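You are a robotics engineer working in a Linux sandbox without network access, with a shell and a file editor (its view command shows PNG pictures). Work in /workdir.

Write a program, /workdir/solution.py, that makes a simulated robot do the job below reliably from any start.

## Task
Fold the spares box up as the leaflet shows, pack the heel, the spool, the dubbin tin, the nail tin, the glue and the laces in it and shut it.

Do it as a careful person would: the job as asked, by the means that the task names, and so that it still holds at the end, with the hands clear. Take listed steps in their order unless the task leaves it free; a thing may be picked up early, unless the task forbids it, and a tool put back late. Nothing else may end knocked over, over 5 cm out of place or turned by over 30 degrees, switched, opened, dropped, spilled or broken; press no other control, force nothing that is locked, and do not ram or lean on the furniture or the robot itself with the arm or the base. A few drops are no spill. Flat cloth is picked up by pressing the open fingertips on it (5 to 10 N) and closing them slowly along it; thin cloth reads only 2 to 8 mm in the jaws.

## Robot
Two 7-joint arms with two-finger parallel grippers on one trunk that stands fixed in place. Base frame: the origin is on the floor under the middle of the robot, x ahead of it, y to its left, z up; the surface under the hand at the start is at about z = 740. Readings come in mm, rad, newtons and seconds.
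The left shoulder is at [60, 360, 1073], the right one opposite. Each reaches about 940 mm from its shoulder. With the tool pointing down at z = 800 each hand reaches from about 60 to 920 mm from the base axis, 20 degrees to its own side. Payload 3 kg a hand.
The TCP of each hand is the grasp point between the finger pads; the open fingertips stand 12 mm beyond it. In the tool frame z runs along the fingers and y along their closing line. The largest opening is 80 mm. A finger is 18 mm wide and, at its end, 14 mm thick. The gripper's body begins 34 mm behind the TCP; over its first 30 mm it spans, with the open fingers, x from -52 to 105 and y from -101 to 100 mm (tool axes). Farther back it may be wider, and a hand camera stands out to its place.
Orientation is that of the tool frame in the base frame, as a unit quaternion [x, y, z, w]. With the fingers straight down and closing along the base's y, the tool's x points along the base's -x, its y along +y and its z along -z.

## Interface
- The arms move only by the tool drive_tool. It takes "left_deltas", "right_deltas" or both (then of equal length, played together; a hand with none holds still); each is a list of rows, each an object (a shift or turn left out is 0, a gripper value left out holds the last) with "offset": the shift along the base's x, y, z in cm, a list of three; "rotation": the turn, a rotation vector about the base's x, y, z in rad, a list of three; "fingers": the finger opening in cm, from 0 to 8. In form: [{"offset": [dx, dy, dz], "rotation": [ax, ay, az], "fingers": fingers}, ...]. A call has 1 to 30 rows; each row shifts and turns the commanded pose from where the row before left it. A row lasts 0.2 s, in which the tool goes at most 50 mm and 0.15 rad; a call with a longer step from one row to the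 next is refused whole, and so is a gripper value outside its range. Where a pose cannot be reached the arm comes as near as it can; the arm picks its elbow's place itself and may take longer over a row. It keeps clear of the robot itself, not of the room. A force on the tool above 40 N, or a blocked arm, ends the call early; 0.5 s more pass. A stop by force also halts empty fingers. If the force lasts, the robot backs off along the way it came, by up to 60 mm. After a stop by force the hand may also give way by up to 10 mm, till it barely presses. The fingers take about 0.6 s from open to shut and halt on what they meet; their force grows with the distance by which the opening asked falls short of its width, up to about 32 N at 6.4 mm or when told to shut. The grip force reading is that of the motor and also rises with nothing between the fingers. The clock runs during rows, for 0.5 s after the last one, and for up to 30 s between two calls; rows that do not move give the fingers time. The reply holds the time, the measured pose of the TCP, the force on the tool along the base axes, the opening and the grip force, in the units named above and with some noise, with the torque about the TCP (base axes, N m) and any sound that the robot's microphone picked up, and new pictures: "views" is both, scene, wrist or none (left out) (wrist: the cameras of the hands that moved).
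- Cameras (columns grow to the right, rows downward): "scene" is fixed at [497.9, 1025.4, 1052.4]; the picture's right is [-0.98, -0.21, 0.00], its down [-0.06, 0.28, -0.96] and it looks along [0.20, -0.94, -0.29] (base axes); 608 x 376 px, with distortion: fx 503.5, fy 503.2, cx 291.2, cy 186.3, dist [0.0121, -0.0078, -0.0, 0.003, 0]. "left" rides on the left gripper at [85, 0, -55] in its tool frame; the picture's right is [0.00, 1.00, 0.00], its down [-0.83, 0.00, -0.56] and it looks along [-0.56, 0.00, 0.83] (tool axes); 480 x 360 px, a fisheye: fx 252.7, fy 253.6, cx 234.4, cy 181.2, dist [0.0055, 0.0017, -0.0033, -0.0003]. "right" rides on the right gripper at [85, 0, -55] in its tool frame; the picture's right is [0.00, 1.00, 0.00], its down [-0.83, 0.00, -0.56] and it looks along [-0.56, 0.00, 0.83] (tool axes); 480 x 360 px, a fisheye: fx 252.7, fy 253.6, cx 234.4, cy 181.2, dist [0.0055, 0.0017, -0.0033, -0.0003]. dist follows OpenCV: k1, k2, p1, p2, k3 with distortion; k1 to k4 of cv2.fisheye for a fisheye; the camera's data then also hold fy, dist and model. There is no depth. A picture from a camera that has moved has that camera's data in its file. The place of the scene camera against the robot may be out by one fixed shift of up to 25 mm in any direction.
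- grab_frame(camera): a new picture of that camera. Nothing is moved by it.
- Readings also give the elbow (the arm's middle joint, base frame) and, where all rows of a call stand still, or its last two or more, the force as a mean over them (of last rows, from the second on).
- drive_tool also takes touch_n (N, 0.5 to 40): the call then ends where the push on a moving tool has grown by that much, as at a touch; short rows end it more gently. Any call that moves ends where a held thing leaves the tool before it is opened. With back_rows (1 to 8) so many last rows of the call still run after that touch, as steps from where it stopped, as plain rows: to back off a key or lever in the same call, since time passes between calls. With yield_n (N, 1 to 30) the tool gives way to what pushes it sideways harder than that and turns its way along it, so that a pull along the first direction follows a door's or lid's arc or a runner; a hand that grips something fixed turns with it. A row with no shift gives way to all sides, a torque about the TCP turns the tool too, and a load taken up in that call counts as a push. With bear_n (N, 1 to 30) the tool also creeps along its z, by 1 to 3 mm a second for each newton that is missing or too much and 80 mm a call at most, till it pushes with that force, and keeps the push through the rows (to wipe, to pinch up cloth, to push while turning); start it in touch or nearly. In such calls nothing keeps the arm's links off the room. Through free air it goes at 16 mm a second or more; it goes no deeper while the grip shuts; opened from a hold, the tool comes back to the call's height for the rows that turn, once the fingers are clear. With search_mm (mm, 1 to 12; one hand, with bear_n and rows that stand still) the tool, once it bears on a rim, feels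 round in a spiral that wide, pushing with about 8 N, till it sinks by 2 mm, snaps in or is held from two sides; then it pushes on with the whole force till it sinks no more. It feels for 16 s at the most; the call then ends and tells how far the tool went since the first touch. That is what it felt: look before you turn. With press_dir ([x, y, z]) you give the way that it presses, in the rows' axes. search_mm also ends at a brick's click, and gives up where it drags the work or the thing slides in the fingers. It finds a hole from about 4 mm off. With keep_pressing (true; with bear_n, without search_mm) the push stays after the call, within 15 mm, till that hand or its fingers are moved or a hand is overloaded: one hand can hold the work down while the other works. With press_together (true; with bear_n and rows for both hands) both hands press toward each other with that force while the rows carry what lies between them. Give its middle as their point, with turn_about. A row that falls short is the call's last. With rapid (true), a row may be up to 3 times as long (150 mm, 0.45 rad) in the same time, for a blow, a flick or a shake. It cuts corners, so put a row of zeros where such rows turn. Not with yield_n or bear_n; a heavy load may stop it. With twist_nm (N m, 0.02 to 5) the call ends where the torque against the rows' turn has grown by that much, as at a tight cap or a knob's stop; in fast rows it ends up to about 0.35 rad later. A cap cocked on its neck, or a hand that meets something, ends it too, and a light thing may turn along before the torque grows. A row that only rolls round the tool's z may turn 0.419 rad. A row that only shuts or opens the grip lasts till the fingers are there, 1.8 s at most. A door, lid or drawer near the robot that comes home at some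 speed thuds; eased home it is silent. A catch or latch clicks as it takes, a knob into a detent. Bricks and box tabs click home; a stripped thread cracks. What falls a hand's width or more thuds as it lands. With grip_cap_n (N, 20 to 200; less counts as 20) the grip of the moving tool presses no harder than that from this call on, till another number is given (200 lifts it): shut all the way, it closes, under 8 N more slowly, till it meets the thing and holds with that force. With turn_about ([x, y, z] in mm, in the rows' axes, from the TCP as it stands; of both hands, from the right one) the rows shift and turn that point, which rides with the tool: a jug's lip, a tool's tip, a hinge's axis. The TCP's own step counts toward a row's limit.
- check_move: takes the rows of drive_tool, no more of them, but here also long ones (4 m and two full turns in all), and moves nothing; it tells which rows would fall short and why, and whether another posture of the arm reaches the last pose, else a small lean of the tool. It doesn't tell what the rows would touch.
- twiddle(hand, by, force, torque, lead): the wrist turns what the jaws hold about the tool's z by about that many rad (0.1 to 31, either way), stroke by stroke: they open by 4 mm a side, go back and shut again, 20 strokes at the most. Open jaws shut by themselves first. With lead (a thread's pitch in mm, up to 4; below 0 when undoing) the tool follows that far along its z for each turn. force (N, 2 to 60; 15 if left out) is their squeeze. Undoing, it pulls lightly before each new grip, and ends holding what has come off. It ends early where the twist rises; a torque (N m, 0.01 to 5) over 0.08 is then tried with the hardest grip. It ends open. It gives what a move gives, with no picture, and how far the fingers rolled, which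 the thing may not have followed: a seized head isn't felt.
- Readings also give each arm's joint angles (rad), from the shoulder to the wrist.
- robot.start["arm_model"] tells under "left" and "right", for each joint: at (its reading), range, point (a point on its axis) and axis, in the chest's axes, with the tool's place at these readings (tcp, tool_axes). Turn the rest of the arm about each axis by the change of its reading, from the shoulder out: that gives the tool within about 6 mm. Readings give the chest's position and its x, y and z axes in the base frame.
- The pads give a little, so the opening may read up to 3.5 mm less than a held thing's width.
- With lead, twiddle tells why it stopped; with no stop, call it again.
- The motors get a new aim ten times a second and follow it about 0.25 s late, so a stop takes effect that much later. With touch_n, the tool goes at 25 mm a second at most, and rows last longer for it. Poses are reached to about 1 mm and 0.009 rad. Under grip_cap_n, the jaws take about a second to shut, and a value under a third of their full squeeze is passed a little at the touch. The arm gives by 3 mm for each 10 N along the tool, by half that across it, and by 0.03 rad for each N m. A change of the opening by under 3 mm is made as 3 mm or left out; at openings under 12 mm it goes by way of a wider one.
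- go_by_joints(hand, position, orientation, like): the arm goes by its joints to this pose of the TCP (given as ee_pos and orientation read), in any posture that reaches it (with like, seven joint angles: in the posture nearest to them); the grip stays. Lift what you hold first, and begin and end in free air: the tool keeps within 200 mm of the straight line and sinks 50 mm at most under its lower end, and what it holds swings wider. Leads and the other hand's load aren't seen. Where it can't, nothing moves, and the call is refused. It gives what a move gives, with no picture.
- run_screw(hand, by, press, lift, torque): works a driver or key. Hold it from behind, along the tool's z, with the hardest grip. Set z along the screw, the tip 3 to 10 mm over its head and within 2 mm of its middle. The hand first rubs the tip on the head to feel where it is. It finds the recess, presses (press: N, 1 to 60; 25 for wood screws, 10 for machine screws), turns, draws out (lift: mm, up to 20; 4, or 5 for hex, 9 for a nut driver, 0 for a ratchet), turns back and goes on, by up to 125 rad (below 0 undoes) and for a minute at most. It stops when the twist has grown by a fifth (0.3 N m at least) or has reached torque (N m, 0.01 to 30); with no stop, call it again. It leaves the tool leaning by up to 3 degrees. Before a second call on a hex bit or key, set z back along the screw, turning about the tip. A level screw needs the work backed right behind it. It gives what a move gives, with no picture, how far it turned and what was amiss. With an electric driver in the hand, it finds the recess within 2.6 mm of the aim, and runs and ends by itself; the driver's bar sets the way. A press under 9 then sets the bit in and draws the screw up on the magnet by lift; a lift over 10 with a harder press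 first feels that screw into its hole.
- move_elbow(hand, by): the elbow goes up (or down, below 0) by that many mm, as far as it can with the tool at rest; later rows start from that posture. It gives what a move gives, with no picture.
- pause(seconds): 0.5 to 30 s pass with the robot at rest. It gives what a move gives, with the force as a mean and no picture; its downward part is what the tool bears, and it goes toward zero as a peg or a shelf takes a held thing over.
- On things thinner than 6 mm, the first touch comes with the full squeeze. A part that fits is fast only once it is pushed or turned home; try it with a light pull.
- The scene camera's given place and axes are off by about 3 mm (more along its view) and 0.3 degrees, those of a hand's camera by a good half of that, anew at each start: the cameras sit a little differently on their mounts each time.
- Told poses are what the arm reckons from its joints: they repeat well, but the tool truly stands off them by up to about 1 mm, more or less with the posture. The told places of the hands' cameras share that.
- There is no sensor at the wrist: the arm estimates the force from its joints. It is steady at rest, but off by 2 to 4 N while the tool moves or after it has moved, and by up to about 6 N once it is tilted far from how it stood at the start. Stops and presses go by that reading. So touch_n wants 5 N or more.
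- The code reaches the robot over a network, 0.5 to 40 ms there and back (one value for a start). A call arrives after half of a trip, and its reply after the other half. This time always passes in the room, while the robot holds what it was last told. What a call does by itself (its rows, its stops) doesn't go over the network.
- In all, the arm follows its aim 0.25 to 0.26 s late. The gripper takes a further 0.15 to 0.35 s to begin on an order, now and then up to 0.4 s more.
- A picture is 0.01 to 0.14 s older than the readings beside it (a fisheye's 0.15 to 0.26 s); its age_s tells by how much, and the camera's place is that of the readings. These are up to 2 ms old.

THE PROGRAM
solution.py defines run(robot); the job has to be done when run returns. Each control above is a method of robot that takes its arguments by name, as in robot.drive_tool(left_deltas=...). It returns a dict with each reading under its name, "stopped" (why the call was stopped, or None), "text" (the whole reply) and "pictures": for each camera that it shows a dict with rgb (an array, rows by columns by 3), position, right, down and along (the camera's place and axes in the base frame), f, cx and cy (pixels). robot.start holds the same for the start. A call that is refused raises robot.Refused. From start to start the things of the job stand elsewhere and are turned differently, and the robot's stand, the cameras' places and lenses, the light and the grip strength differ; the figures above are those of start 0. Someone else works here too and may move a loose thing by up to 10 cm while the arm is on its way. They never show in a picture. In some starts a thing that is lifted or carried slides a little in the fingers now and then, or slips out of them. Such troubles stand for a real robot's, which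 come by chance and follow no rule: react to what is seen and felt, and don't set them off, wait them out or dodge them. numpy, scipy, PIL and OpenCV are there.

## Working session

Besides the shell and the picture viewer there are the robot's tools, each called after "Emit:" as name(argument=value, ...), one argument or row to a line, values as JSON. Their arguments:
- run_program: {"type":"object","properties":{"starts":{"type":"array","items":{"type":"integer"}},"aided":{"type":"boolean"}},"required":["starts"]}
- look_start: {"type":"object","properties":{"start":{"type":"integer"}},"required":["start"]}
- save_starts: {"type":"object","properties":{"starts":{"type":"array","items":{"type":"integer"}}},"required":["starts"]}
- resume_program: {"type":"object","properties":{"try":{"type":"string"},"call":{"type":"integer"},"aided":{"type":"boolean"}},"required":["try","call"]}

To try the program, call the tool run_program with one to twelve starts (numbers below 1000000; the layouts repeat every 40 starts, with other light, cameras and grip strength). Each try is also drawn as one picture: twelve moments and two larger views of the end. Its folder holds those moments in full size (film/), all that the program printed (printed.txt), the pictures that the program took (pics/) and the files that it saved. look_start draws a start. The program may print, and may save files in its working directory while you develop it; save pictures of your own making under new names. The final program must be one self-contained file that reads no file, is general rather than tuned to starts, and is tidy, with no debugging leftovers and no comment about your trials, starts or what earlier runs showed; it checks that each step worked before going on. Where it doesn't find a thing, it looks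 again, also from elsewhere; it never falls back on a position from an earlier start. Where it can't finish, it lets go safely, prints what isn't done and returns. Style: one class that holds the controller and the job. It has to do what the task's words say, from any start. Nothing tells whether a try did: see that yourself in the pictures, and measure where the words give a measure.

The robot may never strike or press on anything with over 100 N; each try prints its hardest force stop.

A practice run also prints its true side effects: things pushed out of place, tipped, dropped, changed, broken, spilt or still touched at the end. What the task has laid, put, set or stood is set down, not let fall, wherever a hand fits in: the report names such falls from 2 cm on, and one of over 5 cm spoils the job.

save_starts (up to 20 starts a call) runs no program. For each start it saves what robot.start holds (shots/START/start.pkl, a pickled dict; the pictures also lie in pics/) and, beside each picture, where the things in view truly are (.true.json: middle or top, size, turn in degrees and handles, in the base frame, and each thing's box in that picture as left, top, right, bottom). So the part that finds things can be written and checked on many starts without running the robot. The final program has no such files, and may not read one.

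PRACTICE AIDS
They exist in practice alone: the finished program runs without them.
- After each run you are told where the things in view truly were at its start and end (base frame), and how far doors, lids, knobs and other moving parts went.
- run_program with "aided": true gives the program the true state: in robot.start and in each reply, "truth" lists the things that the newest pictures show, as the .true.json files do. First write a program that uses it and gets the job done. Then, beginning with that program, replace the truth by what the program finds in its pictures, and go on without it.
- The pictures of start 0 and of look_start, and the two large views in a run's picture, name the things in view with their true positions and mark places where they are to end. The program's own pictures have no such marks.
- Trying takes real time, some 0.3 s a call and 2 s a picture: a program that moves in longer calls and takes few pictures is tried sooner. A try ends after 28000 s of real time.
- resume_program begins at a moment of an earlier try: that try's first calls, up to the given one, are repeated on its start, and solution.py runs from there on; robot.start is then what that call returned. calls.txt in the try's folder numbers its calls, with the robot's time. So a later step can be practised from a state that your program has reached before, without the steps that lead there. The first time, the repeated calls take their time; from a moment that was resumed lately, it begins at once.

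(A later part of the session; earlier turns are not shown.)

```bash
cd /workdir && cat vision.py
```

```text
    # Seeing

    def develop(self, hand, reply):
        """A hand camera's picture with its colours taken against the table's grey and the hand itself masked out."""
        picture = dict(reply['pictures'][hand], hand=hand)
        rgb = cv2.GaussianBlur(picture['rgb'].astype(np.float32), (0, 0), 0.8) + 6
        red, green, blue = np.log(rgb).transpose(2, 0, 1)
        hue = np.dstack([red - blue, green - (red + blue) / 2])
        axes = np.array([picture['right'], picture['down'], picture['along']])
        rows, columns = np.indices(red.shape)
        clear = np.hypot((columns - picture['cx']) / picture['f'], (rows - picture['cy']) / picture['fy']) < 1.0
        half = self.reading[f'{hand}_width'] / 2
        fingers = [[(x, sign * (half + y), z) for x in (-13, 13) for y, z in ((-2, 14), (14, 14), (30, -22), (30, -36), (-2, -36))]
                   for sign in (1, -1)]
        body = [(22, y, -31) for y in range(-110, 111, 10)] + [(22, y, -80) for y in range(110, -111, -10)]
        view = np.array([[0, 1, 0], [-0.83, 0, -0.56], [-0.56, 0, 0.83]])
        parts = [project(picture, picture['position'] + (np.array(part) - (85, 0, -55)) @ view.T @ axes, np.zeros(6))
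                 for part in (*fingers, body)]
        clear &= ~fill(red.shape, [cv2.convexHull(part.astype(np.float32))[:, 0] for part in parts[:2]] + parts[2:])
        if hand not in self.grey:
            grey = vec(-0.1, 0.02)
            for reach in (0.2, 0.16, 0.12, 0.08, 0.08):
                grey = np.median(hue[clear & (np.linalg.norm(hue - grey, axis=2) < reach)], axis=0)
            self.grey[hand] = grey
        warm, tint = (hue - self.grey[hand]).transpose(2, 0, 1)
        picture.update(clear=clear, warm=warm, tint=tint, light=(red + green + blue) / 3,
                       brown=rgb[..., 0] - rgb[..., 2] * np.exp(self.grey[hand][0]),
                       card=(warm > 0.28) & (warm < 1.0) & (np.abs(tint - 0.08 * warm) < 0.1))
        return picture

    def pixels(self, picture, points):
        return project(picture, points, self.mount[picture['hand']])

    def mismatch(self, pictures, shape):
        """The share by which the folded blank's silhouette and the card in the pictures differ."""
        under, upper, _ = folded(shape)
        wrong = seen = 0
        for picture in pictures:
            card, clear = picture['card'][::2, ::2], picture['clear'][::2, ::2]
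            drawn = fill(card.shape, np.split(self.pixels(picture, (under + upper) / 2) / 2, RIM_ENDS))
            wrong += np.count_nonzero((drawn ^ card) & clear)
            seen += np.count_nonzero(card & clear)
        return wrong / max(seen, 1)

    def outline_matches(self, picture, shape, reach):
        """Pairs the silhouette's points with the card's edge nearby: point numbers, normals and pixels found."""
        under, upper, normals = folded(shape)
        low, high = self.pixels(picture, under), self.pixels(picture, upper)
        drawn = fill(picture['card'].shape, np.split(low, RIM_ENDS) + np.split(high, RIM_ENDS))
        along = np.vstack([np.roll(part, -1, axis=0) - part for part in np.split(high, RIM_ENDS)])
        across = along[:, ::-1] * (1, -1) / (np.linalg.norm(along, axis=1, keepdims=True) + 1e-9)
        across *= np.sign(np.sum(across * (self.pixels(picture, upper + normals) - high), axis=1, keepdims=True))
        on_top = np.sum((high - low) * across, axis=1) > 0
        steps = np.arange(-reach - 2, reach + 2.1, 0.5)
        lines = np.where(on_top[:, None], high, low)[:, None] + steps[:, None] * across[:, None]
        brown, card = sample(picture['brown'], lines), sample(picture['card'], lines)
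        drop = (brown[:, 2:-6] - brown[:, 6:-2]) * (card[:, :-8] > 0.5) * (card[:, 8:] < 0.5)
        weight = np.maximum(drop - 0.6 * drop.max(axis=1, keepdims=True), 0)
        offset = weight @ steps[4:-4] / (weight.sum(axis=1) + 1e-9)
        good = (normals.any(axis=1) & (drop.max(axis=1) > 6) & (sample(picture['clear'], lines).min(axis=1) > 0.9)
                & (sample(drawn, lines)[:, steps >= 2.5].max(axis=1) < 0.5))
        found = lines[:, len(steps) // 2] + offset[:, None] * across
        return np.flatnonzero(good) + len(under) * on_top[good], across[good], found[good]

    def refine(self, pictures, shape, creases, calibrate=False):
        """Least squares on the silhouette's edges for the box's place, the named creases and the cameras' mounts."""
        keys = ['x', 'y', 'yaw', *creases]
        first = np.concatenate([[shape[key] for key in keys], self.mount[LEFT], self.mount[RIGHT]])
        spread = np.concatenate([[20, 20, 5], [8] * len(creases), 2 * ([3, 3, 4, 0.4, 0.4, 0.4] if calibrate else [1e-3] * 6)])
        count = len(first) if calibrate else len(keys)

        def unpack(values):
            return {**shape, **dict(zip(keys, values))}, {LEFT: values[-12:-6], RIGHT: values[-6:]}

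        def misses(values, matches):
            trial, mount = unpack(values)
            points = np.vstack(folded(trial)[:2])
            return np.concatenate([np.sum((project(picture, points[index], mount[picture['hand']]) - found) * across, axis=1)
                                   for picture, (index, across, found) in zip(pictures, matches)])

        values = first.copy()
        for reach in (9, 9, 6, 4, 3, 3) if calibrate else (6, 4, 3, 3):
            matches = [self.outline_matches(picture, unpack(values)[0], reach) for picture in pictures]
            miss = misses(values, matches)
            slope = np.array([misses(values + 0.05 * step, matches) - miss for step in np.eye(len(values))[:count]]).T / 0.05
            weighted = slope.T / (1 + (4 * miss / reach) ** 2) / 4
            firmness = spread[:count] ** -2.0
            values[:count] -= np.linalg.solve(weighted @ slope + np.diag(firmness), weighted @ miss + firmness * (values - first)[:count])
            self.mount = unpack(values.copy())[1]
        return unpack(values)[0], misses(values, matches)

    def top_view(self, picture, image):
        """An image laid out on the table's map."""
        return sample(image, self.pixels(picture, MAP))

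    def first_guess(self, pictures):
        """The flat blank's rough place, from the largest patch of card on the table."""
        card = sum(self.top_view(picture, picture['card'] & picture['clear']) for picture in pictures) > 0.5
        count, labels, stats, _ = cv2.connectedComponentsWithStats(card.astype(np.uint8))
        if count < 2:
            return None
        middle = MAP[labels == 1 + np.argmax(stats[1:, cv2.CC_STAT_AREA])].mean(axis=0)
        guesses = [dict(dict.fromkeys(CREASES, 0.0), x=middle[0] + 55 * sin(yaw), y=middle[1] - 55 * cos(yaw), yaw=yaw)
                   for yaw in range(-160, 181, 20)]
        guesses.sort(key=lambda guess: self.mismatch(pictures, guess))
        fits = [descend(lambda shape: self.mismatch(pictures, shape), guess, {'x': 16, 'y': 16, 'yaw': 6}, 3) for guess in guesses[:3]]
        return min(fits, key=lambda fit: fit[0])[1]

    def photograph(self, views, jaws=0):
        """Takes the hands to their views, each a base-frame place and a yaw, and a picture from each."""
        goals = {hand: self.to_box((vec(x, y, TABLE + z), posture(yaw))) for hand, (x, y, z, yaw) in views.items()}
        self.travel(goals, jaws=jaws, rest=2)
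        for hand in views:
            self.untwist(hand)
        return [self.develop(hand, self.robot.grab_frame(camera=hand)) for hand in views]

    def photograph_box(self, shape, aside=0):
        x = np.clip(shape['x'], 480, 600) + aside
        behind, height = (300, 270) if shape['inner wall'] > 70 else (240, 230)
        return self.photograph({LEFT: (x, shape['y'] + behind, height, -90), RIGHT: (x, shape['y'] - 200, 230, 90)},
                               jaws=80 * (shape['lid'] > 70))

    def adopt(self, shape, misses):
        """Takes a fitted shape as the box's, if enough of its outline was found where it should be."""
        if len(misses) < 90 or np.median(np.abs(misses)) > 0.8:
            return False
        self.shape, self.origin, self.axes = shape, vec(shape['x'], shape['y'], TABLE), turn(Z, shape['yaw'])
        return True

    def locate(self, expected, *others):
        """Finds the box's place and its creases' angles. The last step should have made expected, or else one of others."""
        hoped = {**self.shape, **expected}
        creases = [name for name in CREASES if name in expected or abs(self.shape[name]) > 4 and name not in self.settled]
        steps = {'x': 4, 'y': 4, 'yaw': 2, **dict.fromkeys(creases, 8)}
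        for aside in (0, -60, 60):
            pictures = self.photograph_box(hoped, aside)
            fits = []
            for guess in (hoped, self.shape, *({**self.shape, **other} for other in others)):
                def cost(shape):
                    strain = sum(abs(shape[name] - guess[name]) + 20 * max(-4 - shape[name], 0) for name in creases)
                    return self.mismatch(pictures, shape) + 1e-4 * strain
                fits.append(descend(cost, descend(cost, guess, {'x': 16, 'y': 16, 'yaw': 6}, 1)[1], steps, 2))
            shape, misses = self.refine(pictures, min(fits, key=lambda fit: fit[0])[1], creases)
            if self.adopt(shape, misses):
                return pictures
            hoped = {**hoped, 'x': shape['x'], 'y': shape['y'], 'yaw': shape['yaw']}
        raise RuntimeError("the box can't be made out")

    def survey(self):
        """Finds the blank, the table's edge, the leaflet and the spares, and calibrates both cameras on the blank."""
        first = [self.develop(hand, self.robot.start) for hand in SIDE]
        pictures = first
        for aside in (0, -60, 60):
            guess = self.first_guess(pictures)
            x, y = (min(guess['x'], 600), guess['y']) if guess else (550, 200)
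            wide = self.photograph({LEFT: (x - 40 + aside, y + 60, 260, 0), RIGHT: (560 + aside, -300, 300, 90)}, jaws=80)
            pictures = wide
            guess = self.first_guess(wide)
            if guess:
                pictures = wide + self.photograph_box(guess, aside)
                if self.adopt(*self.refine(pictures, guess, [], calibrate=True)):
                    break
        else:
            raise RuntimeError("the blank can't be found")
        self.map_table(*wide)
        for name in SPARES:
            self.spot(name, [wide[1], pictures[3], first[1], wide[0]])
        self.map_clutter(wide[1])

    def level_view(self, picture):
        """A picture's channels laid out on the table's map, with the local medians of light and warmth."""
        if 'level' not in picture:
            view = {key: self.top_view(picture, picture[key]) for key in ('light', 'warm', 'tint')}
            seen = view['seen'] = self.top_view(picture, picture['clear']) > 0.9
            for key in ('light', 'warm'):
                middle = np.median(view[key][seen])
                coarse = np.clip(np.where(seen, view[key] - middle, 0) * 80 + 128, 0, 255).astype(np.uint8)
                view[f'usual {key}'] = (cv2.medianBlur(coarse, 61) - 128.0) / 80 + middle
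            picture['level'] = view
        return picture['level']

    def map_table(self, left, right):
        """The table's front edge and the ground that the leaflet stands on."""
        view = self.level_view(right)
        strip = (MAP[0, :, 1] > -420) & (MAP[0, :, 1] < -120)
        step = sum(np.median(np.abs(view[key][4:, strip] - view[key][:-4, strip]), axis=1) for key in ('light', 'warm'))
        step *= (MAP[2:-2, 0, 0] < self.shape['x'] - 100) & (view['seen'][2:-2, strip].mean(axis=1) > 0.6)
        self.table_edge = MAP[np.flatnonzero(step > np.clip(0.5 * step.max(), 0.06, 0.12)).max(initial=0), 0, 0]

        evidence = []
        for view in map(self.level_view, (left, right)):
            rise = cv2.filter2D(view['light'], -1, np.sign(np.arange(-6.0, 7))[:, None] / 6)
            plain = cv2.erode((view['seen'] & (view['warm'] < 0.28)).astype(np.uint8), np.ones((9, 1)))
            evidence.append(np.where(plain, np.clip(rise, 0, 0.4) - 0.06, np.nan))
        evidence = np.nan_to_num(np.fmax(*evidence))
        behind = (MAP[..., 0] > self.shape['x'] + 150) & (np.abs(MAP[..., 1] - self.shape['y']) < 150)
        fits = []
        for yaw in range(-20, 21, 2):
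            end = 105 * vec(cos(yaw), -sin(yaw))
            line = cv2.line(np.zeros((211, 211)), *(tuple(int(round(105 + sign * part)) for part in end) for sign in (1, -1)), 1)
            score = np.where(behind, cv2.filter2D(evidence, -1, line), 0)
            fits.append((score.max(), yaw, MAP.reshape(-1, 3)[score.argmax()]))
        _, yaw, middle = max(fits, key=lambda fit: fit[0])
        self.leaflet = (middle[:2] + np.array([(0, 215), (0, -215), (300, -215), (300, 215)]) @ turn(Z, yaw)[:2, :2].T).astype(np.float32)

    def map_clutter(self, picture):
        """Marks what isn't free table, the spares apart: other things, the next table and what can't be seen."""
        view = self.level_view(picture)
        odd = (np.abs(view['light'] - view['usual light']) > 0.2) | (np.abs(view['warm'] - view['usual warm']) > 0.12)
        for place, _ in self.places.values():
            odd &= np.linalg.norm(MAP - place, axis=2) > 55
        off_table = (view['usual warm'] < -0.17) | (MAP[..., 0] < self.table_edge)
        self.clutter = odd | ~view['seen'] | (distance_from(off_table) < 12)

    def likeness(self, name, view):
        """How strongly each cell of a level view shows a spare's colour; about 1 at the spare's rim."""
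        warm, tint, contrast = view['warm'], view['tint'], view['light'] - view['usual light']
        ruddy = cv2.blur(0.08 * warm - tint, (3, 3))
        return view['seen'] * {
            'heel': np.minimum(ruddy / 0.026, -contrast / 0.1) * (np.abs(warm - 0.15) < 0.2) * (cv2.dilate(ruddy, np.ones((9, 9))) < 0.13),
            'glue': np.minimum(warm / 0.7, tint / 0.2),
            'laces': -warm / 0.3,
            'dubbin tin': tint / 0.13 * (warm < 0.35),
            'nail tin': -tint / 0.12 * (warm > 0.3),
            'spool': contrast / 0.2 * (np.abs(warm - 0.1) < 0.2) * (np.abs(tint) < 0.08),
        }[name]

    def fit_spare(self, name, picture, cells):
        """Fits a spare's silhouette to a patch of the map: the share that differs, its place and its yaw."""
        outline, heights = np.array(SPARES[name][0], float), SPARES[name][1]
        camera = picture['position'] + self.mount[picture['hand']][:3] @ [picture['right'], picture['down'], picture['along']]
        above, corner = camera[2] - TABLE, cells.mean(axis=0) - 60
        patch = fill((120, 120), [cv2.convexHull((cells - corner).astype(np.float32))[:, 0]])
        valid = sample(self.level_view(picture)['seen'], (np.dstack(np.indices((120, 120))) + corner[::-1] - MAP[0, 0, 1::-1]) / CELL) > 0.5

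        def differ(fit):
            points = outline @ turn(Z, fit['yaw'])[:2, :2].T + (fit['x'], fit['y']) - camera[:2]
            points = np.vstack([points * above / (above - z) for z in heights]) + camera[:2] - corner
            drawn = fill(patch.shape, [cv2.convexHull(points.astype(np.float32))[:, 0]])
            return (np.count_nonzero((drawn ^ patch) & valid) + 0.2 * np.count_nonzero(drawn & ~valid)) / np.count_nonzero(drawn | patch)

        x, y = camera[:2] + (corner + 60 - camera[:2]) * (1 - np.mean(heights) / above)
        guesses = sorted(({'x': x, 'y': y, 'yaw': yaw} for yaw in range(0, 360, 15)), key=differ)
        share, fit = min((descend(differ, guess, {'x': 2, 'y': 2, 'yaw': 8}, 2) for guess in guesses[:4 if name == 'heel' else 1]),
                         key=lambda fit: fit[0])
        return share, vec(fit['x'], fit['y'], TABLE), fit['yaw']

    def find(self, name, picture):
        """The patch of a spare's colour on the work table that has its shape best, as fit_spare gives it."""
        view = self.level_view(picture)
        likeness = self.likeness(name, view)
        area = cv2.contourArea(np.array(SPARES[name][0], np.float32)) / CELL ** 2
        fits = [(1.0, None, 0.0)]
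        for level in (0.7, 1.0, 1.3):
            mask = cv2.morphologyEx((likeness > level).astype(np.uint8), cv2.MORPH_CLOSE, np.ones((5, 5)))
            _, labels, stats, _ = cv2.connectedComponentsWithStats(mask)
            for label in np.flatnonzero((stats[:, cv2.CC_STAT_AREA] > 0.4 * area) & (stats[:, cv2.CC_STAT_AREA] < 2.5 * area)):
                patch = labels == label
                middle = MAP[patch].mean(axis=0)
                on_table = middle[0] > self.table_edge and np.median(view['usual warm'][patch]) > -0.17
                if on_table and cv2.pointPolygonTest(self.leaflet, tuple(middle[:2]), False) < 0:
                    fits.append(self.fit_spare(name, picture, MAP[patch][:, :2]))
        return min(fits, key=lambda fit: fit[0])

    def spot(self, name, pictures):
        """Notes where the pictures show a spare, and tells whether they do."""
        share, place, yaw = min((self.find(name, picture) for picture in pictures), key=lambda fit: fit[0])
        if share < 0.2:
            self.places[name] = place, yaw
        return share < 0.2

    def view_of(self, place, height):
        """The right hand's view of a place, drawn in to where the arm reaches."""
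        offset = place - UNDER_SHOULDER
        x, y, _ = UNDER_SHOULDER + offset * min(1, (REACH - 30) / np.linalg.norm(offset))
        return {RIGHT: (min(x, self.leaflet[:, 0].min() - 70), y, height, 90)}

    def sight(self, name):
        """Finds a spare from close above. Where it isn't any more, the right hand searches the table."""
        lookouts = [vec(x, y, TABLE) for y in (-250, -50, -400) for x in (self.table_edge + 100, self.table_edge + 320)]
        for _ in range(len(lookouts) + 3):
            if name in self.places:
                before = self.places.pop(name)[0]
                if self.spot(name, self.photograph(self.view_of(before, 130), jaws=80)):
                    if np.linalg.norm(self.places[name][0] - before) < 30:
                        return
            elif lookouts:
                self.spot(name, self.photograph(self.view_of(lookouts.pop(0), 280), jaws=80))
        raise RuntimeError(f"the {name} can't be found")
```

```bash
cd /workdir && cat job.py
```

```text
    # Handling the spares

    def obstacles(self, name):
        """What the hand must keep off when it handles a spare: for each kind, its map of gaps, its height and its slope."""
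        spares = [footprint(other, *where) for other, where in self.places.items() if other != name]
        kinds = [(gaps_to(spares), 28, 0), (gaps_to([self.leaflet]) - 6, np.inf, 0.5)]
        if self.shape['inner wall'] > 70:
            outer, inner, lid = (gaps_to([self.outline(*corners)]) for corners in
                                 (((113, 88), (113, -88)), ((109, 81), (109, -77)), ((112, 270), (112, 120))))
            kinds += [(np.maximum(outer, -inner), 52, 0), (lid, np.inf, 0)]
        return kinds

    def outline(self, *half):
        """A figure that is symmetric in u, in the base frame."""
        return self.origin + rim(both_halves(list(half)))[0] @ self.axes.T

    def grasps(self, name):
        """The grasps of a spare, the best first: merit, heading, whether it suits the box, base-frame pose and width."""
        place, yaw = self.places[name]
        outline, obstacles = np.array(SPARES[name][0], float), self.obstacles(name)
        distance = np.linalg.norm(UNDER_SHOULDER - place)
        beyond = distance - np.clip(distance, 275, REACH)
        inward = (UNDER_SHOULDER - place) / distance * np.copysign(1, beyond)
        options = []
        for twist in range(0, 360, 15 if is_round(name) else 90):
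            heading = (yaw + twist + 60) % 360 - 60
            width = np.ptp(outline @ vec(-sin(twist), cos(twist)))
            along = turn(Z, heading)[:, 0]
            lean = np.degrees(np.arcsin(min(abs(beyond) / (WRIST * abs(along @ inward) + 1e-6), 1)))
            if heading < 200 and lean < 50:
                pose = place + grip_height(name) * Z, posture(heading, min(lean, 40), along * np.sign(along @ inward))
                room, suits = hand_room(obstacles, pose[0][None], pose[1], width)[0], lean < 1 and width < 52
                options.append((2 * min(room, 3) + min(room, 10) / 2 + 4 * suits - 0.1 * lean - 0.01 * abs(heading - 90), heading, suits, pose, width))
        return sorted(options, key=lambda option: -option[0])

    def pick(self, name):
        """Grasps a spare and lifts it just clear of the others. Gives the grasp's heading and whether it suits the box."""
        self.sight(name)
        if not self.grasps(name):
            raise RuntimeError(f'the {name} is out of reach')
        _, heading, suits, pose, width = self.grasps(name)[0]
        pose = self.to_box(pose)
        self.travel({RIGHT: shifted(pose, 54 * Z)}, height=110, jaws=min(width + 16, 80))
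        self.move(RIGHT, pose, pace=5, touch_n=8)
        if self.pose(RIGHT)[0][2] > pose[0][2] + 4.5:
            raise RuntimeError(f'a finger landed on something beside the {name}')
        self.stay(RIGHT, 4, jaws=0, grip_cap_n=22)
        if self.opening(RIGHT) < 12:
            raise RuntimeError(f'the {name} was not between the fingers')
        self.holding = name, self.pose(RIGHT)
        self.shift(RIGHT, 30 * Z, pace=15)
        return heading, suits

    def carry(self, *poses):
        self.move(RIGHT, *poses, pace=30)
        if self.opening(RIGHT) < 12:
            raise RuntimeError(f'the {self.holding[0]} slipped out')

    def set_down(self, pose, yaw):
        """Lowers the held spare till it stands, lets go and lifts the hand."""
        name = self.holding[0]
        if not self.move(RIGHT, shifted(pose, 8 * Z), pace=5, touch_n=7):
            self.move(RIGHT, shifted(pose, -2 * Z), pace=3, touch_n=6)
        if self.pose(RIGHT)[0][2] > pose[0][2] + 11:
            raise RuntimeError(f'the {name} landed on something')
        self.places[name] = self.to_base(pose)[0] * (1, 1, 0) + TABLE * Z, yaw
        self.holding = None
        self.stay(RIGHT, 2, jaws=min(self.opening(RIGHT) + 9, 80))
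        self.shift(RIGHT, 100 * Z)

    def work_area(self, *goals):
        """The distance of each cell of the map from where the blank and the fingers pass on the way to goals and at the last."""
        swept = both_halves([(168, 350), (168, -175), (115, -175), (115, -203)])
        worked = both_halves([(220, 350), (220, -110), (170, -185), (115, -185), (115, -210), (35, -210), (35, -297)])
        stops = [(self.shape['x'], self.shape['y'], self.shape['yaw'])] + [(*goal, 0) for goal in goals]
        stations = [(swept, station) for leg in zip(stops, stops[1:]) for station in np.linspace(*leg, 17)] + [(worked, stops[-1])]
        return gaps_to([np.array(outline) @ turn(Z, yaw)[:2, :2].T + (x, y) for outline, (x, y, yaw) in stations])

    def parking_place(self, name, heading, axes, keep_off):
        """A free patch toward the table's end for the held spare, with finger room for it and its neighbours: its place and turn."""
        obstacles, needed = self.obstacles(name), []
        for other in set(self.places) - {name}:
            for _, _, _, (place, other_axes), width in self.grasps(other)[:1]:
                needed += [place + tip @ other_axes.T for tip in fingertips(width)]
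        ground = np.minimum.reduce([obstacles[0][0], gaps_to(needed) + 3, distance_from(self.clutter), keep_off - 9])
        spots = MAP[::2, ::2][((ground > 15) & (MAP[..., 1] < -100) & (np.linalg.norm(MAP - UNDER_SHOULDER, axis=2) < REACH - 5))[::2, ::2]]
        grips, narrow = spots + grip_height(name) * Z, np.ptp(SPARES[name][0], axis=0).min()
        options = []
        for spin in np.arange(0, 181, 30) - heading if len(spots) else ():
            yaw, tool = (heading if is_round(name) else self.places[name][1]) + spin, turn(Z, spin) @ axes
            room = np.minimum.reduce([sample(ground, cell_of(spots[:, None] + footprint(name, 0, yaw))).min(axis=1),
                                      hand_room(obstacles, grips, tool, self.opening(RIGHT) - 4), hand_room(obstacles, grips, posture(yaw), narrow),
                                      hand_range(grips, tool)])
            cost = (0.5 * spots[:, 1] + 0.15 * np.linalg.norm(spots - self.places[name][0], axis=1) + 0.05 * abs(spin + heading - 90)
                    + 2 * np.maximum(10 - room, 0) + 100 * np.maximum(4 - room, 0))
            options += [(cost.min(), room[cost.argmin()], spots[cost.argmin()], spin)]
        _, room, spot, spin = min(options, key=lambda option: option[0], default=(0, -np.inf, 0, 0))
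        if room < 0:
            raise RuntimeError(f'there is no room to put the {name} aside')
        return spot, spin

    def park(self, name, heading, keep_off):
        """Takes the held spare out in front of the box and sets it down out of the way."""
        (u, v, z), axes = self.pose(RIGHT)
        spot, spin = self.parking_place(name, heading, self.axes @ axes, keep_off)
        there = self.to_box((spot, axes))[0] + z * Z, turn(Z, spin) @ axes
        over = z + 36 * self.in_tray(u, v)
        self.carry((vec(u, v, over), axes), (vec(u, min(v, -138), over), axes), (vec(u, min(v, -138), z), axes), there)
        self.set_down(shifted(there, -30 * Z), self.places[name][1] + spin)

    def in_tray(self, u, v):
        return self.shape['inner wall'] > 70 and abs(u) < 113 and abs(v) < 88

    def persist(self, action, tries=6):
        """Runs an action again, after drawing the hands back and looking at the box, as long as it is cut short."""
        for remaining in reversed(range(tries)):
            try:
                return action()
            except RuntimeError:
                if not remaining:
                    raise
                self.withdraw()
                self.locate({})

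    def clear_work_area(self, goals):
        """Moves the spares that lie on the blank or in its way aside."""
        keep_off = self.work_area(*goals)

        def in_the_way(name):
            return sample(keep_off, cell_of(footprint(name, *self.places[name]))[None]).min() < 7

        def move_aside(name):
            self.park(name, self.pick(name)[0], keep_off)
            self.sight(name)
            if in_the_way(name):
                raise RuntimeError(f'the {name} is still in the way')

        for name in SPARES:
            if name not in self.places:
                self.sight(name)
        for name in sorted(filter(in_the_way, SPARES), key=lambda each: self.places[each][0][1]):
            self.persist(lambda: move_aside(name))

    def pack(self, name):
        """Carries a spare low over the table, over the wall and down to its place in the box."""
        slot = SPARES[name][2]
        heading, suits = self.pick(name)
        if not suits:
            self.park(name, heading, gaps_to([self.outline((400, 350), (400, -110))]))
            heading, suits = self.pick(name)
        if not suits:
            raise RuntimeError(f"the {name} can't be held so that it fits its place")
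        (u, v, low), axes = self.pose(RIGHT)
        goal = vec(*slot, grip_height(name) + CARD), posture(90)
        high, inside, entry = low + 36, goal[0][2] + 25, min(slot[1], -23)
        if self.in_tray(u, v):
            way = [(u, v, high), (*slot, high)]
        else:
            way = [(u, min(v, -138), low), (slot[0], -138, low), (slot[0], -138, high), (slot[0], entry, high), (slot[0], entry, inside)]
        self.carry((vec(*way[0]), axes), *((vec(*point), goal[1]) for point in way[1:] + [(*slot, inside)]))
        self.set_down(goal, self.places[name][1] + 90 - heading)
        self.sight(name)
        place = self.to_box((self.places[name][0], np.eye(3)))[0]
        if np.linalg.norm(place[:2] - slot) > 12:
            raise RuntimeError(f'the {name} is not in its place')

    # Folding

    def step(self, what, action, done, *outcomes):
        """Does a step and looks at the box, again and again, till done says that the step has worked."""
        for _ in range(5):
            try:
                action()
            except RuntimeError as trouble:
                print(f'While trying to {what}: {trouble}')
                self.withdraw()
            self.locate(*outcomes)
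            if done(self.shape):
                return
        raise RuntimeError(f"couldn't {what}")

    def hold_down(self, hand, spot):
        """Pins the bottom to the table with shut fingertips, the hand leaning to its own side."""
        self.travel({hand: at(vec(*spot, 12), posture(-90 * SIDE[hand], 20, V * SIDE[hand]))}, jaws=0)
        self.shift(hand, -25 * Z, pace=2, touch_n=5)
        self.press(hand, 18)

    def slide(self, grips, goal):
        """Takes the box to goal and squares it up, the hands holding it in the poses given."""
        if np.linalg.norm(self.origin[:2] - goal) > 5 or abs(self.shape['yaw']) > 2:
            stations = [(self.origin + (vec(*goal, TABLE) - self.origin) * share, turn(Z, self.shape['yaw'] * (1 - share)))
                        for share in np.linspace(0, 1, 9)[1:]]
            self.drive({hand: [self.to_box((origin + axes @ place, axes @ tool)) for origin, axes in stations]
                        for hand, (place, tool) in grips.items()}, pace=8, swing=0.03, rest=1)
            self.origin, self.axes = stations[-1]
            self.shape.update(x=goal[0], y=goal[1], yaw=0.0)

    def clamp_ears(self, name):
        """Squeezes one side's ears between a pad of each hand. Gives the hands' poses as a function of the ears' angles."""
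        su = 1 if name == 'far' else -1
        begin = {LEFT: self.shape[f'{name} back ear'], RIGHT: self.shape[f'{name} front ear']}
        lift = dict.fromkeys(SIDE, 0)

        def on_ear(hand, angle, squeeze):
            out = V * SIDE[hand]
            point = arc(vec(su * 144, 0, 1.5) + out * 83.3, out, max(angle, begin[hand] * (begin[hand] > 5)), EAR - squeeze)
            return pad(point + lift[hand] * Z, out, 50)

        def ways(angles, squeeze):
            return {hand: [on_ear(hand, angle, squeeze) for angle in angles] for hand in SIDE}

        self.travel({hand: shifted(on_ear(hand, 0, -4.5), 6 * Z) for hand in SIDE}, jaws=50)
        for hand in SIDE:
            beside = on_ear(hand, 0, -4.5)
            on_table = self.move(hand, shifted(beside, -4 * Z), pace=2, touch_n=5)
            lift[hand] = max((self.pose(hand)[0] - beside[0])[2], -0.6) + 0.1 if on_table else -2.0
        self.drive(ways([0], -4.5), pace=8, rest=2)
        idle, squeeze = self.force(LEFT) - self.force(RIGHT), 3.0
        while squeeze < 14:
            self.drive(ways([0], squeeze), pace=2.5, rest=2)
            missing = 18 - (self.force(LEFT) - self.force(RIGHT) - idle) @ V / 2
            if missing < 1.5:
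                return lambda angles: ways(angles, squeeze)
            squeeze += min(missing / 2.5, 3)
        raise RuntimeError('the pads found no edge to bite on')

    def unclamp(self):
        self.drive({hand: [shifted(self.pose(hand), V * side * 28)] for hand, side in SIDE.items()}, pace=8)

    def slide_blank(self, goal):
        """Takes the flat blank to goal, clamped by a pair of ears that both arms reach with ease."""
        def strain(su):
            pads = [(hand, vec(144 * su, 168 * side, 0)) for hand, side in SIDE.items()]
            return max(abs(np.linalg.norm((place - SHOULDER[hand])[:2]) - 550)
                       for hand, point in pads for place in (self.origin + self.axes @ point, vec(*goal, 0) + point))

        lifted = max(self.shape['near front ear'], self.shape['near back ear']) > 5
        ways = self.clamp_ears('far' if lifted or strain(1) < strain(-1) else 'near')([4])
        self.drive(ways, pace=2.5)
        self.slide({hand: way[0] for hand, way in ways.items()}, goal)
        self.unclamp()

    def peel_ears(self, name, goal):
        """With the blank at goal, clamps one side's ears and lifts their ends by friction."""
        def placed(shape):
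            return np.hypot(shape['x'] - goal[0], shape['y'] - goal[1]) < 10 and abs(shape['yaw']) < 4

        if not placed(self.shape):
            self.step('slide the blank', lambda: self.slide_blank(goal), placed, {})
        ways = self.clamp_ears(name)
        self.drive(ways([4]), pace=2.5)
        self.drive(ways(np.linspace(5, 38, 26)), rest=3)
        self.unclamp()

    def fold_ears(self, hand):
        """Wedges the fingers under the ears on the hand's side and folds them far over, so that they spring back upright."""
        sv, holder = SIDE[hand], LEFT if hand == RIGHT else RIGHT
        out = V * sv
        self.hold_down(holder, (0, -42 * sv))
        for su, name in ((-1, 'near'), (1, 'far')):
            if self.shape[f"{name} {'back' if sv > 0 else 'front'} ear"] > 75:
                continue

            def ways(angles):
                return [wedge(vec(su * 133, 83.3 * sv, 1.5), out, EAR - np.interp(angle, (14, 45), (1, 0)), -90 * sv, angle, 12,
                              np.interp(angle, (12, 30, 70), (4, 9, 18))) for angle in angles]

            self.travel({hand: shifted(ways([12])[0], out * 8)}, height=110, jaws=0)
            self.move(hand, *ways((12, 20, 30, 40, 50, 60, 70, 78)), pace=6)
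< truncated lines 270-291 >
..., 30, 40, 50, 60, 70, 78, 85, 92, 96)), pace=6, rest=10)
        self.shift(hand, out * 50, pace=12)
        self.travel({hand: at(vec(su * 100, su * 240, 150), posture(-45 * su))})

    def raise_front(self):
        """Tilts the blank by an ear to get the fingers under the front's end, and pushes the front wall upright."""
        crease, grip = vec(0, -86.5, 1.5), arc(vec(111.5, 81, 1.5), U, self.shape['far side'], 32, -38)

        def tilted(angle):
            corner, axes = vec(-108, -197, 0), turn(vec(-0.1, 1, 0), -angle)
            return corner + axes @ (grip - corner), axes @ posture(0)

        self.pinch(LEFT, tilted(0))
        self.slide(self.pinches, self.work_place())
        self.move(LEFT, *map(tilted, (7, 14, 21)), pace=8)
        self.travel({RIGHT: flank(vec(0, -208, 34), -V, -90, 50)}, jaws=0)
        self.shift(RIGHT, -14 * Z, pace=4, touch_n=6)
        self.shift(RIGHT, 26 * V, pace=8)
        self.move(LEFT, *map(tilted, (14, 7, 2)), pace=6)
        self.let_go(LEFT)
        self.hold_down(LEFT, (25, 35))
        self.move(RIGHT, *(wedge(crease, -V, 109, -90, *point) for point in ((16, 50, 14), (22, 45, 17), (30, 38, 22))), pace=5)
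        self.move(RIGHT, *(flank(arc(crease, -V, angle, radius), -V, -90, lean) for angle, radius, lean in
                           ((35, 80, 35), (50, 75, 35), (70, 73, 28), (85, 73, 20), (96, 73, 15))), pace=8, rest=16)
        self.shift(RIGHT, -75 * V + 10 * Z, pace=12)
        self.shift(RIGHT, -30 * V + 60 * Z)

    def close_sides(self):
        """Drags both sides upright by an ear each, and leaves the left hand's body bearing on the back ears."""
        def on_back_ear(angle, up):
            return at(arc(vec(110.5, 86, 1.5), U, angle, 50.5, -38.5) + up * Z, turn(U, -8) @ posture(-90, np.clip(92 - angle, 0, 22), U), vec(-3, 72, -34))

        def on_front_ear(angle, up):
            return at(arc(vec(-110.5, -84, 1.5), -U, angle, 50.5, -38.5) + up * Z, posture(90, 20, -U), vec(0, 3, 12))

        self.travel({LEFT: on_back_ear(45, 5)}, height=120, jaws=0)
        self.travel({RIGHT: on_front_ear(45, 5)}, height=120, jaws=0)
        for angles in ((45, 50, 55, 60), (65, 70, 75), (80, 86, 92)):
            self.drive({LEFT: [on_back_ear(angle, np.interp(angle, (45, 50, 80, 92), (2, -2, -3.5, -2.5))) for angle in angles],
                        RIGHT: [on_front_ear(angle, np.interp(angle, (45, 50, 70, 92), (2, -1.5, -2, 1))) for angle in angles]},
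                       pace=4, swing=0.04, rest=2)
        self.press(LEFT, 20)
        self.shift(RIGHT, -10 * U + 25 * Z, pace=10)
        self.move(RIGHT, (vec(-83, -120, 105), self.pose(RIGHT)[1]), (vec(-60, -205, 125), posture(60)))

    def roll_front(self):
        """Rolls the inner wall over the front ears, with one finger on it and the other behind the front wall."""
        def inner_finger(v, z, opening, lean):
            return *at(vec(0, v, z), posture(0, lean, -V), TIP + V * opening / 2), opening

        if self.shape['inner wall'] < 25:
            way = [(-190, 66, 50, 12), (-135, 72, 50, 12), (-105, 84, 50, 12), (-80, 88, 52, 12), (-54, 80, 56, 12), (-37, 62, 56, 10)]
        else:
            way = [(-135, 71, 56, 33), (-70, 71, 56, 33), (-43, 65, 56, 27)]
        self.travel({RIGHT: inner_finger(*way[0])[:2]}, height=125, jaws=way[0][2], grip_cap_n=200)
        self.move(RIGHT, *(inner_finger(*point) for point in way[1:] + [(-36, 47, 54, 5)]), pace=6)
        self.shape.update(SPRUNG)
        closing = np.vstack([np.linspace((-38.5, 42.5, 51, 3), (-44, 34, 45, 0), 3), np.linspace((-47, 32, 42, -1), (-59, 27, 28.5, -3), 5)])
        self.move(RIGHT, *(inner_finger(*point) for point in closing), pace=3, rest=2)

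    def squeeze_front(self):
        """Squeezes the inner wall to the front wall, rocking the jaws till its tabs are over their slots."""
        def outer_finger(opening, lean):
            height = max(self.to_box(self.measured(RIGHT))[0][2] - 18, 22)
            return *at(vec(0, -88.5, height), posture(0, lean, -V), TIP - V * opening / 2), opening

        for opening, lean in ((25, -3), (22, -2), (19, 0), (16, 2), (12, 4)):
            self.move(RIGHT, outer_finger(opening, lean), pace=1.5, swing=0.02, rest=1)
        self.stay(RIGHT, 2, jaws=0)
        for _ in range(4):
            closed = self.opening(RIGHT) < 10.5
            for lean in (8, -6, 0):
                self.move(RIGHT, outer_finger(self.opening(RIGHT) - 1, lean)[:2], pace=1.5, swing=0.03, rest=2)
            if closed or self.clicks:
                break
        self.shift(RIGHT, -10 * Z, pace=1.5, touch_n=20)
        self.stay(RIGHT, 3, jaws=22)

    def lock_front(self):
        """Closes the sides, rolls the front over their ears and works its tabs home, with jaws and palm, till both click."""
        self.close_sides()
        self.clicks = 0
        for _ in range(3):
            with suppress(RuntimeError):
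                self.roll_front()
                for push in (26, 28, 30, 30):
                    self.squeeze_front()
                    self.move(RIGHT, (vec(0, -83, 28), posture(0)), pace=3)
                    self.shift(RIGHT, -20 * Z, pace=1.5, touch_n=push)
                    if self.clicks >= 2:
                        break
            self.back_off(RIGHT)
            self.move(RIGHT, at(vec(0, -200, 150), posture(0)))
            if self.clicks >= 2:
                return
            self.press(LEFT, 20)

    def drag_tray(self, yaw, goal):
        """Takes the tray by its front wall and slides it to goal."""
        self.pinch(RIGHT, (vec(0, -83, 40), posture(yaw)))
        self.slide(self.pinches, goal)

    def loosen_lid(self, x):
        """Draws the tray to the middle, tips it to get under the lid, and creases the back wall so that the lid floats."""
        def tipped(angle):
            edge, axes = vec(0, -88, 0), turn(U, angle)
            return edge + axes @ (vec(0, -83, 40) - edge), axes @ posture(0)

        def under(share):
            return wedge(arc(arc(BACK_CREASE, V, 37 * share, WALL), V, 64 * share, LID), V, TUCK, -90, 70 * share, 35, 22)

        self.drag_tray(0, (x, 0))
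        self.move(RIGHT, tipped(7), tipped(14), swing=0.03, rest=2)
        self.travel({LEFT: shifted(under(0.15), 35 * V)}, height=120, jaws=0)
        self.move(LEFT, under(0.15), pace=10)
        self.move(RIGHT, tipped(7), tipped(0), swing=0.03, rest=2)
        self.move(LEFT, *map(under, np.linspace(0.23, 1, 10)), pace=10, rest=17)
        self.move(LEFT, *map(under, np.linspace(0.88, 0.3, 6)), pace=15)
        self.shift(LEFT, 70 * V - 10 * Z, pace=15)
        self.let_go(RIGHT)

    def fold_tuck(self, x, hand, crease, out, yaw, most, spot, holder_axes):
        """Puts the fingers under a wing or the flap of the floating lid, pins the lid and folds that tuck over to most."""
        holder = LEFT if hand == RIGHT else RIGHT

        def ways(angles):
            return [wedge(crease, out, TUCK, yaw, angle, np.interp(angle, (40, 100), (25, 15)), np.interp(angle, (25, 70, 95, 150), (12, 12, 9, 12))) for angle in angles]

        if np.linalg.norm(self.origin[:2] - (x, 0)) > 18:
            self.drag_tray(0, (x, 0))
            self.let_go(RIGHT)
        under = flank(crease + out * (TUCK - 11) + 17 * sin(25) * Z, out, yaw, 25)
        self.travel({hand: shifted(under, out * 22 + 3 * Z)}, height=120, jaws=0)
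        self.move(hand, under, pace=8)
        self.travel({holder: at(vec(*spot, 45), holder_axes)}, height=110, jaws=0)
        self.move(holder, at(vec(*spot, 6), holder_axes), pace=5)
        self.press(holder, 21)
        self.move(hand, *ways((30, 35, 40, 50, 60, 70, 78)), pace=5)
        self.move(hand, *ways(np.linspace(78, most, 8)[1:]), pace=9, rest=22)
        self.move(hand, *ways(np.linspace(most, 70, 6)[1:]), pace=14)
        self.shift(hand, out * 15 + 70 * Z)
        self.release(holder)
        self.shift(holder, 70 * Z)

    def raise_back(self):
        """Slides the tray well onto the table and stands the back wall up, the right hand holding the tray."""
        self.drag_tray(180, (max(self.origin[0], self.table_edge + 135), 0))
        self.travel({LEFT: shifted(under_lid(11, 0, 35, 20), 45 * V)}, height=230, jaws=0)
        self.move(LEFT, *(under_lid(*point) for point in
                          ((11, 0, 35, 20), (20, 5, 35, 20), (30, 10, 35, 20), (40, 13, 35, 20), (50, 15, 35, 22), (60, 17, 32, 22),
                           (70, 18, 28, 22), (80, 19, 25, 22), (90, 20, 22, 22))), pace=10, rest=15)
        self.move(LEFT, under_lid(70, 12, 28, 22), under_lid(50, 5, 35, 22), pace=15)
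        self.shift(LEFT, 50 * V, pace=15)
        self.let_go(RIGHT)

    def lower_lid(self):
        """The left hand brings the lid down and goes astride it, while the right holds the box."""
        on_rim = at(vec(0, -78, 76), posture(90, 53, -V))
        self.travel({RIGHT: shifted(on_rim, -50 * V)}, jaws=60)
        self.move(RIGHT, on_rim, pace=15)
        self.shift(RIGHT, -20 * Z, pace=3, touch_n=5)
        self.press(RIGHT, 18)
        if self.shape['lid'] < 30:
            way = [(11, 0, 40, 12), (30, 2, 40, 12), (45, 5, 40, 14), (60, 8, 35, 20), (75, 10, 30, 24), (90, 18, 30, 24), (90, 30, 30, 24), (90, 42, 30, 24)]
            way = way[max(sum(point[0] + point[1] < self.shape['back wall'] + self.shape['lid'] for point in way) - 1, 0):]
            turning, opening = (46, 137), [on_lid(40, 120, 0, 33, 40), on_lid(38, 110, 0, 33, 80)]
        else:
            # A lid that has been down before is pushed by its hinge, or it folds first and its wings jam on the back ears.
            way = [(back, 52, 30, 150) for back in (40, 60, 75, 90)]
            turning, opening = (38, 50), []
        self.travel({LEFT: shifted(under_lid(*way[0]), 45 * V)}, height=270, jaws=0)
        self.move(LEFT, *(under_lid(*point) for point in way), pace=12)
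        self.move(LEFT, *(on_lid(*turning, yaw, 30) for yaw in (-90, -60, -30, 0)), *opening,
                  on_lid(35, 60, 0, 33, 80), astride(32, 8), astride(28, 6), astride(28), pace=8, rest=2)
        self.shift(RIGHT, 9 * Z, rest=1)
        self.release(RIGHT, -45 * V)

    def tuck_flap(self, gape, most):
        """Pushes the flap in by most while the lid sinks from that gape. Tells whether it went down behind the front wall."""
        start = on_flap(gape, 25)
        self.move(RIGHT, (vec(0, -135, start[0][2]), start[1]), start)
        way = ((gape, 40), (gape, 55), (gape, 70), (gape, 85), (min(gape, 24), 100), (min(gape, 20), most), (16, most), (14, most - 2, 23), (11, 107, 16))
        self.drive({LEFT: [astride(point[0]) for point in way], RIGHT: [on_flap(*point) for point in way]}, pace=3, rest=1)
        self.shift(RIGHT, -40 * V + 10 * Z, pace=10)
        return not self.move(LEFT, astride(7), astride(3), pace=3, touch_n=12)

    def shut(self):
        """Brings the lid down and tucks the springy flap in, which keeps it shut."""
        self.lower_lid()
        for gape, most in ((28, 118), (17, 124), (17, 130)):
            self.move(LEFT, astride(gape), pace=3)
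            if self.tuck_flap(gape, most):
                self.move(LEFT, astride(-1), astride(-4), pace=3, rest=10)
                break
        self.shift(LEFT, 8 * V + 5 * Z, pace=3)
        self.shift(LEFT, 10 * V + 20 * Z, pace=4)
        self.shift(LEFT, 100 * V + 140 * Z)

    # The job

    def work_place(self):
        """Where the box is folded: both arms reach all its panels there, clear of the leaflet."""
        return min(np.clip(self.table_edge + 160, 526, 560), self.leaflet[:, 0].min() - 240), 110.0

    def fold_box(self):
        x, y = self.work_place()
        backed = max(x, self.table_edge + 152)
        goals = (backed, y - 1.5 * max(backed - 606, 0)), (x, y)
        self.clear_work_area(goals)
        self.locate({})
        for name, goal in zip(('near', 'far'), goals):
            ears = [f'{name} front ear', f'{name} back ear']
            self.step(f'lift the {name} ears', lambda: self.peel_ears(name, goal),
                      lambda shape: min(shape[ear] for ear in ears) > 9, dict.fromkeys(ears, 14))
        for hand, end in ((RIGHT, 'front'), (LEFT, 'back')):
            ears = [f'near {end} ear', f'far {end} ear']
            self.step(f'fold the {end} ears', lambda: self.fold_ears(hand),
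                      lambda shape: min(shape[ear] for ear in ears) > 75, dict.fromkeys(ears, 90), {ears[0]: 90})
        for su, name in ((1, 'far side'), (-1, 'near side')):
            self.step(f'raise the {name}', lambda: self.raise_side(su), lambda shape: shape[name] > 44, {name: 53})
        self.step('raise the front wall', self.raise_front, lambda shape: shape['front wall'] > 35, {'front wall': 48, 'wall top': 2})
        self.step('lock the front wall', self.lock_front,
                  lambda shape: min(shape[name] for name in ('front wall', 'near side', 'far side')) > 75, TRAY, SPRUNG)
        self.shape.update(TRAY)
        self.settled.update(TRAY)
        far = min(max(x, self.table_edge + 112), self.leaflet[:, 0].min() - 265)
        near = min(np.clip(far, 505, 560), self.leaflet[:, 0].min() - 195)
        self.step('loosen the lid', lambda: self.loosen_lid(near), lambda shape: shape['back wall'] + shape['lid'] > 8, {'back wall': 15, 'lid': 0})
        for name, rests, tuck in (('near wing', 95, (near, RIGHT, vec(-107, 250, 1.5), -U, 0, 172, (58, 215), posture(0, 20, U))),
                                  ('far wing', 95, (far, LEFT, vec(107, 245, 1.5), U, 0, 172, (-56, 192), posture(-90, 25, -V))),
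                                  ('flap', 60, (far, LEFT, vec(0, 303, 1.5), V, -90, 105, (0, 200), posture(90, 25, -V)))):
            self.step(f'fold the {name}', lambda: self.fold_tuck(*tuck), lambda shape: shape[name] > rests - 10, {name: rests, 'lid': 0})
            self.settled.add(name)
        self.step('raise the back wall', self.raise_back, lambda shape: shape['back wall'] > 28, {'back wall': 43, 'lid': 6})

    def shut_box(self):
        self.locate({})
        self.step('shut the lid', self.shut, lambda shape: shape['back wall'] > 80 and shape['back wall'] + shape['lid'] > 174,
                  *({'back wall': back, 'lid': lid, 'flap': flap} for back, lid, flap in ((88, 93, 86), (87, 78, 90), (80, 58, 62), (55, 50, 60))))

    def run(self):
        stages = [('find the things', self.survey), ('fold the box', self.fold_box)]
        stages += [(f'pack the {name}', lambda name=name: self.persist(lambda: self.pack(name))) for name in SPARES]
        stages += [('shut the box', self.shut_box)]
        for index, (_, stage) in enumerate(stages):
            try:
                stage()
            except (RuntimeError, self.robot.Refused) as trouble:
                print(f"Stopped: {trouble}. Not done: {', '.join(what for what, _ in stages[index:])}.")
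                self.withdraw()
                return
        print('The box is folded, packed and shut.')


def run(robot):
    BoxPacker(robot).run()
```

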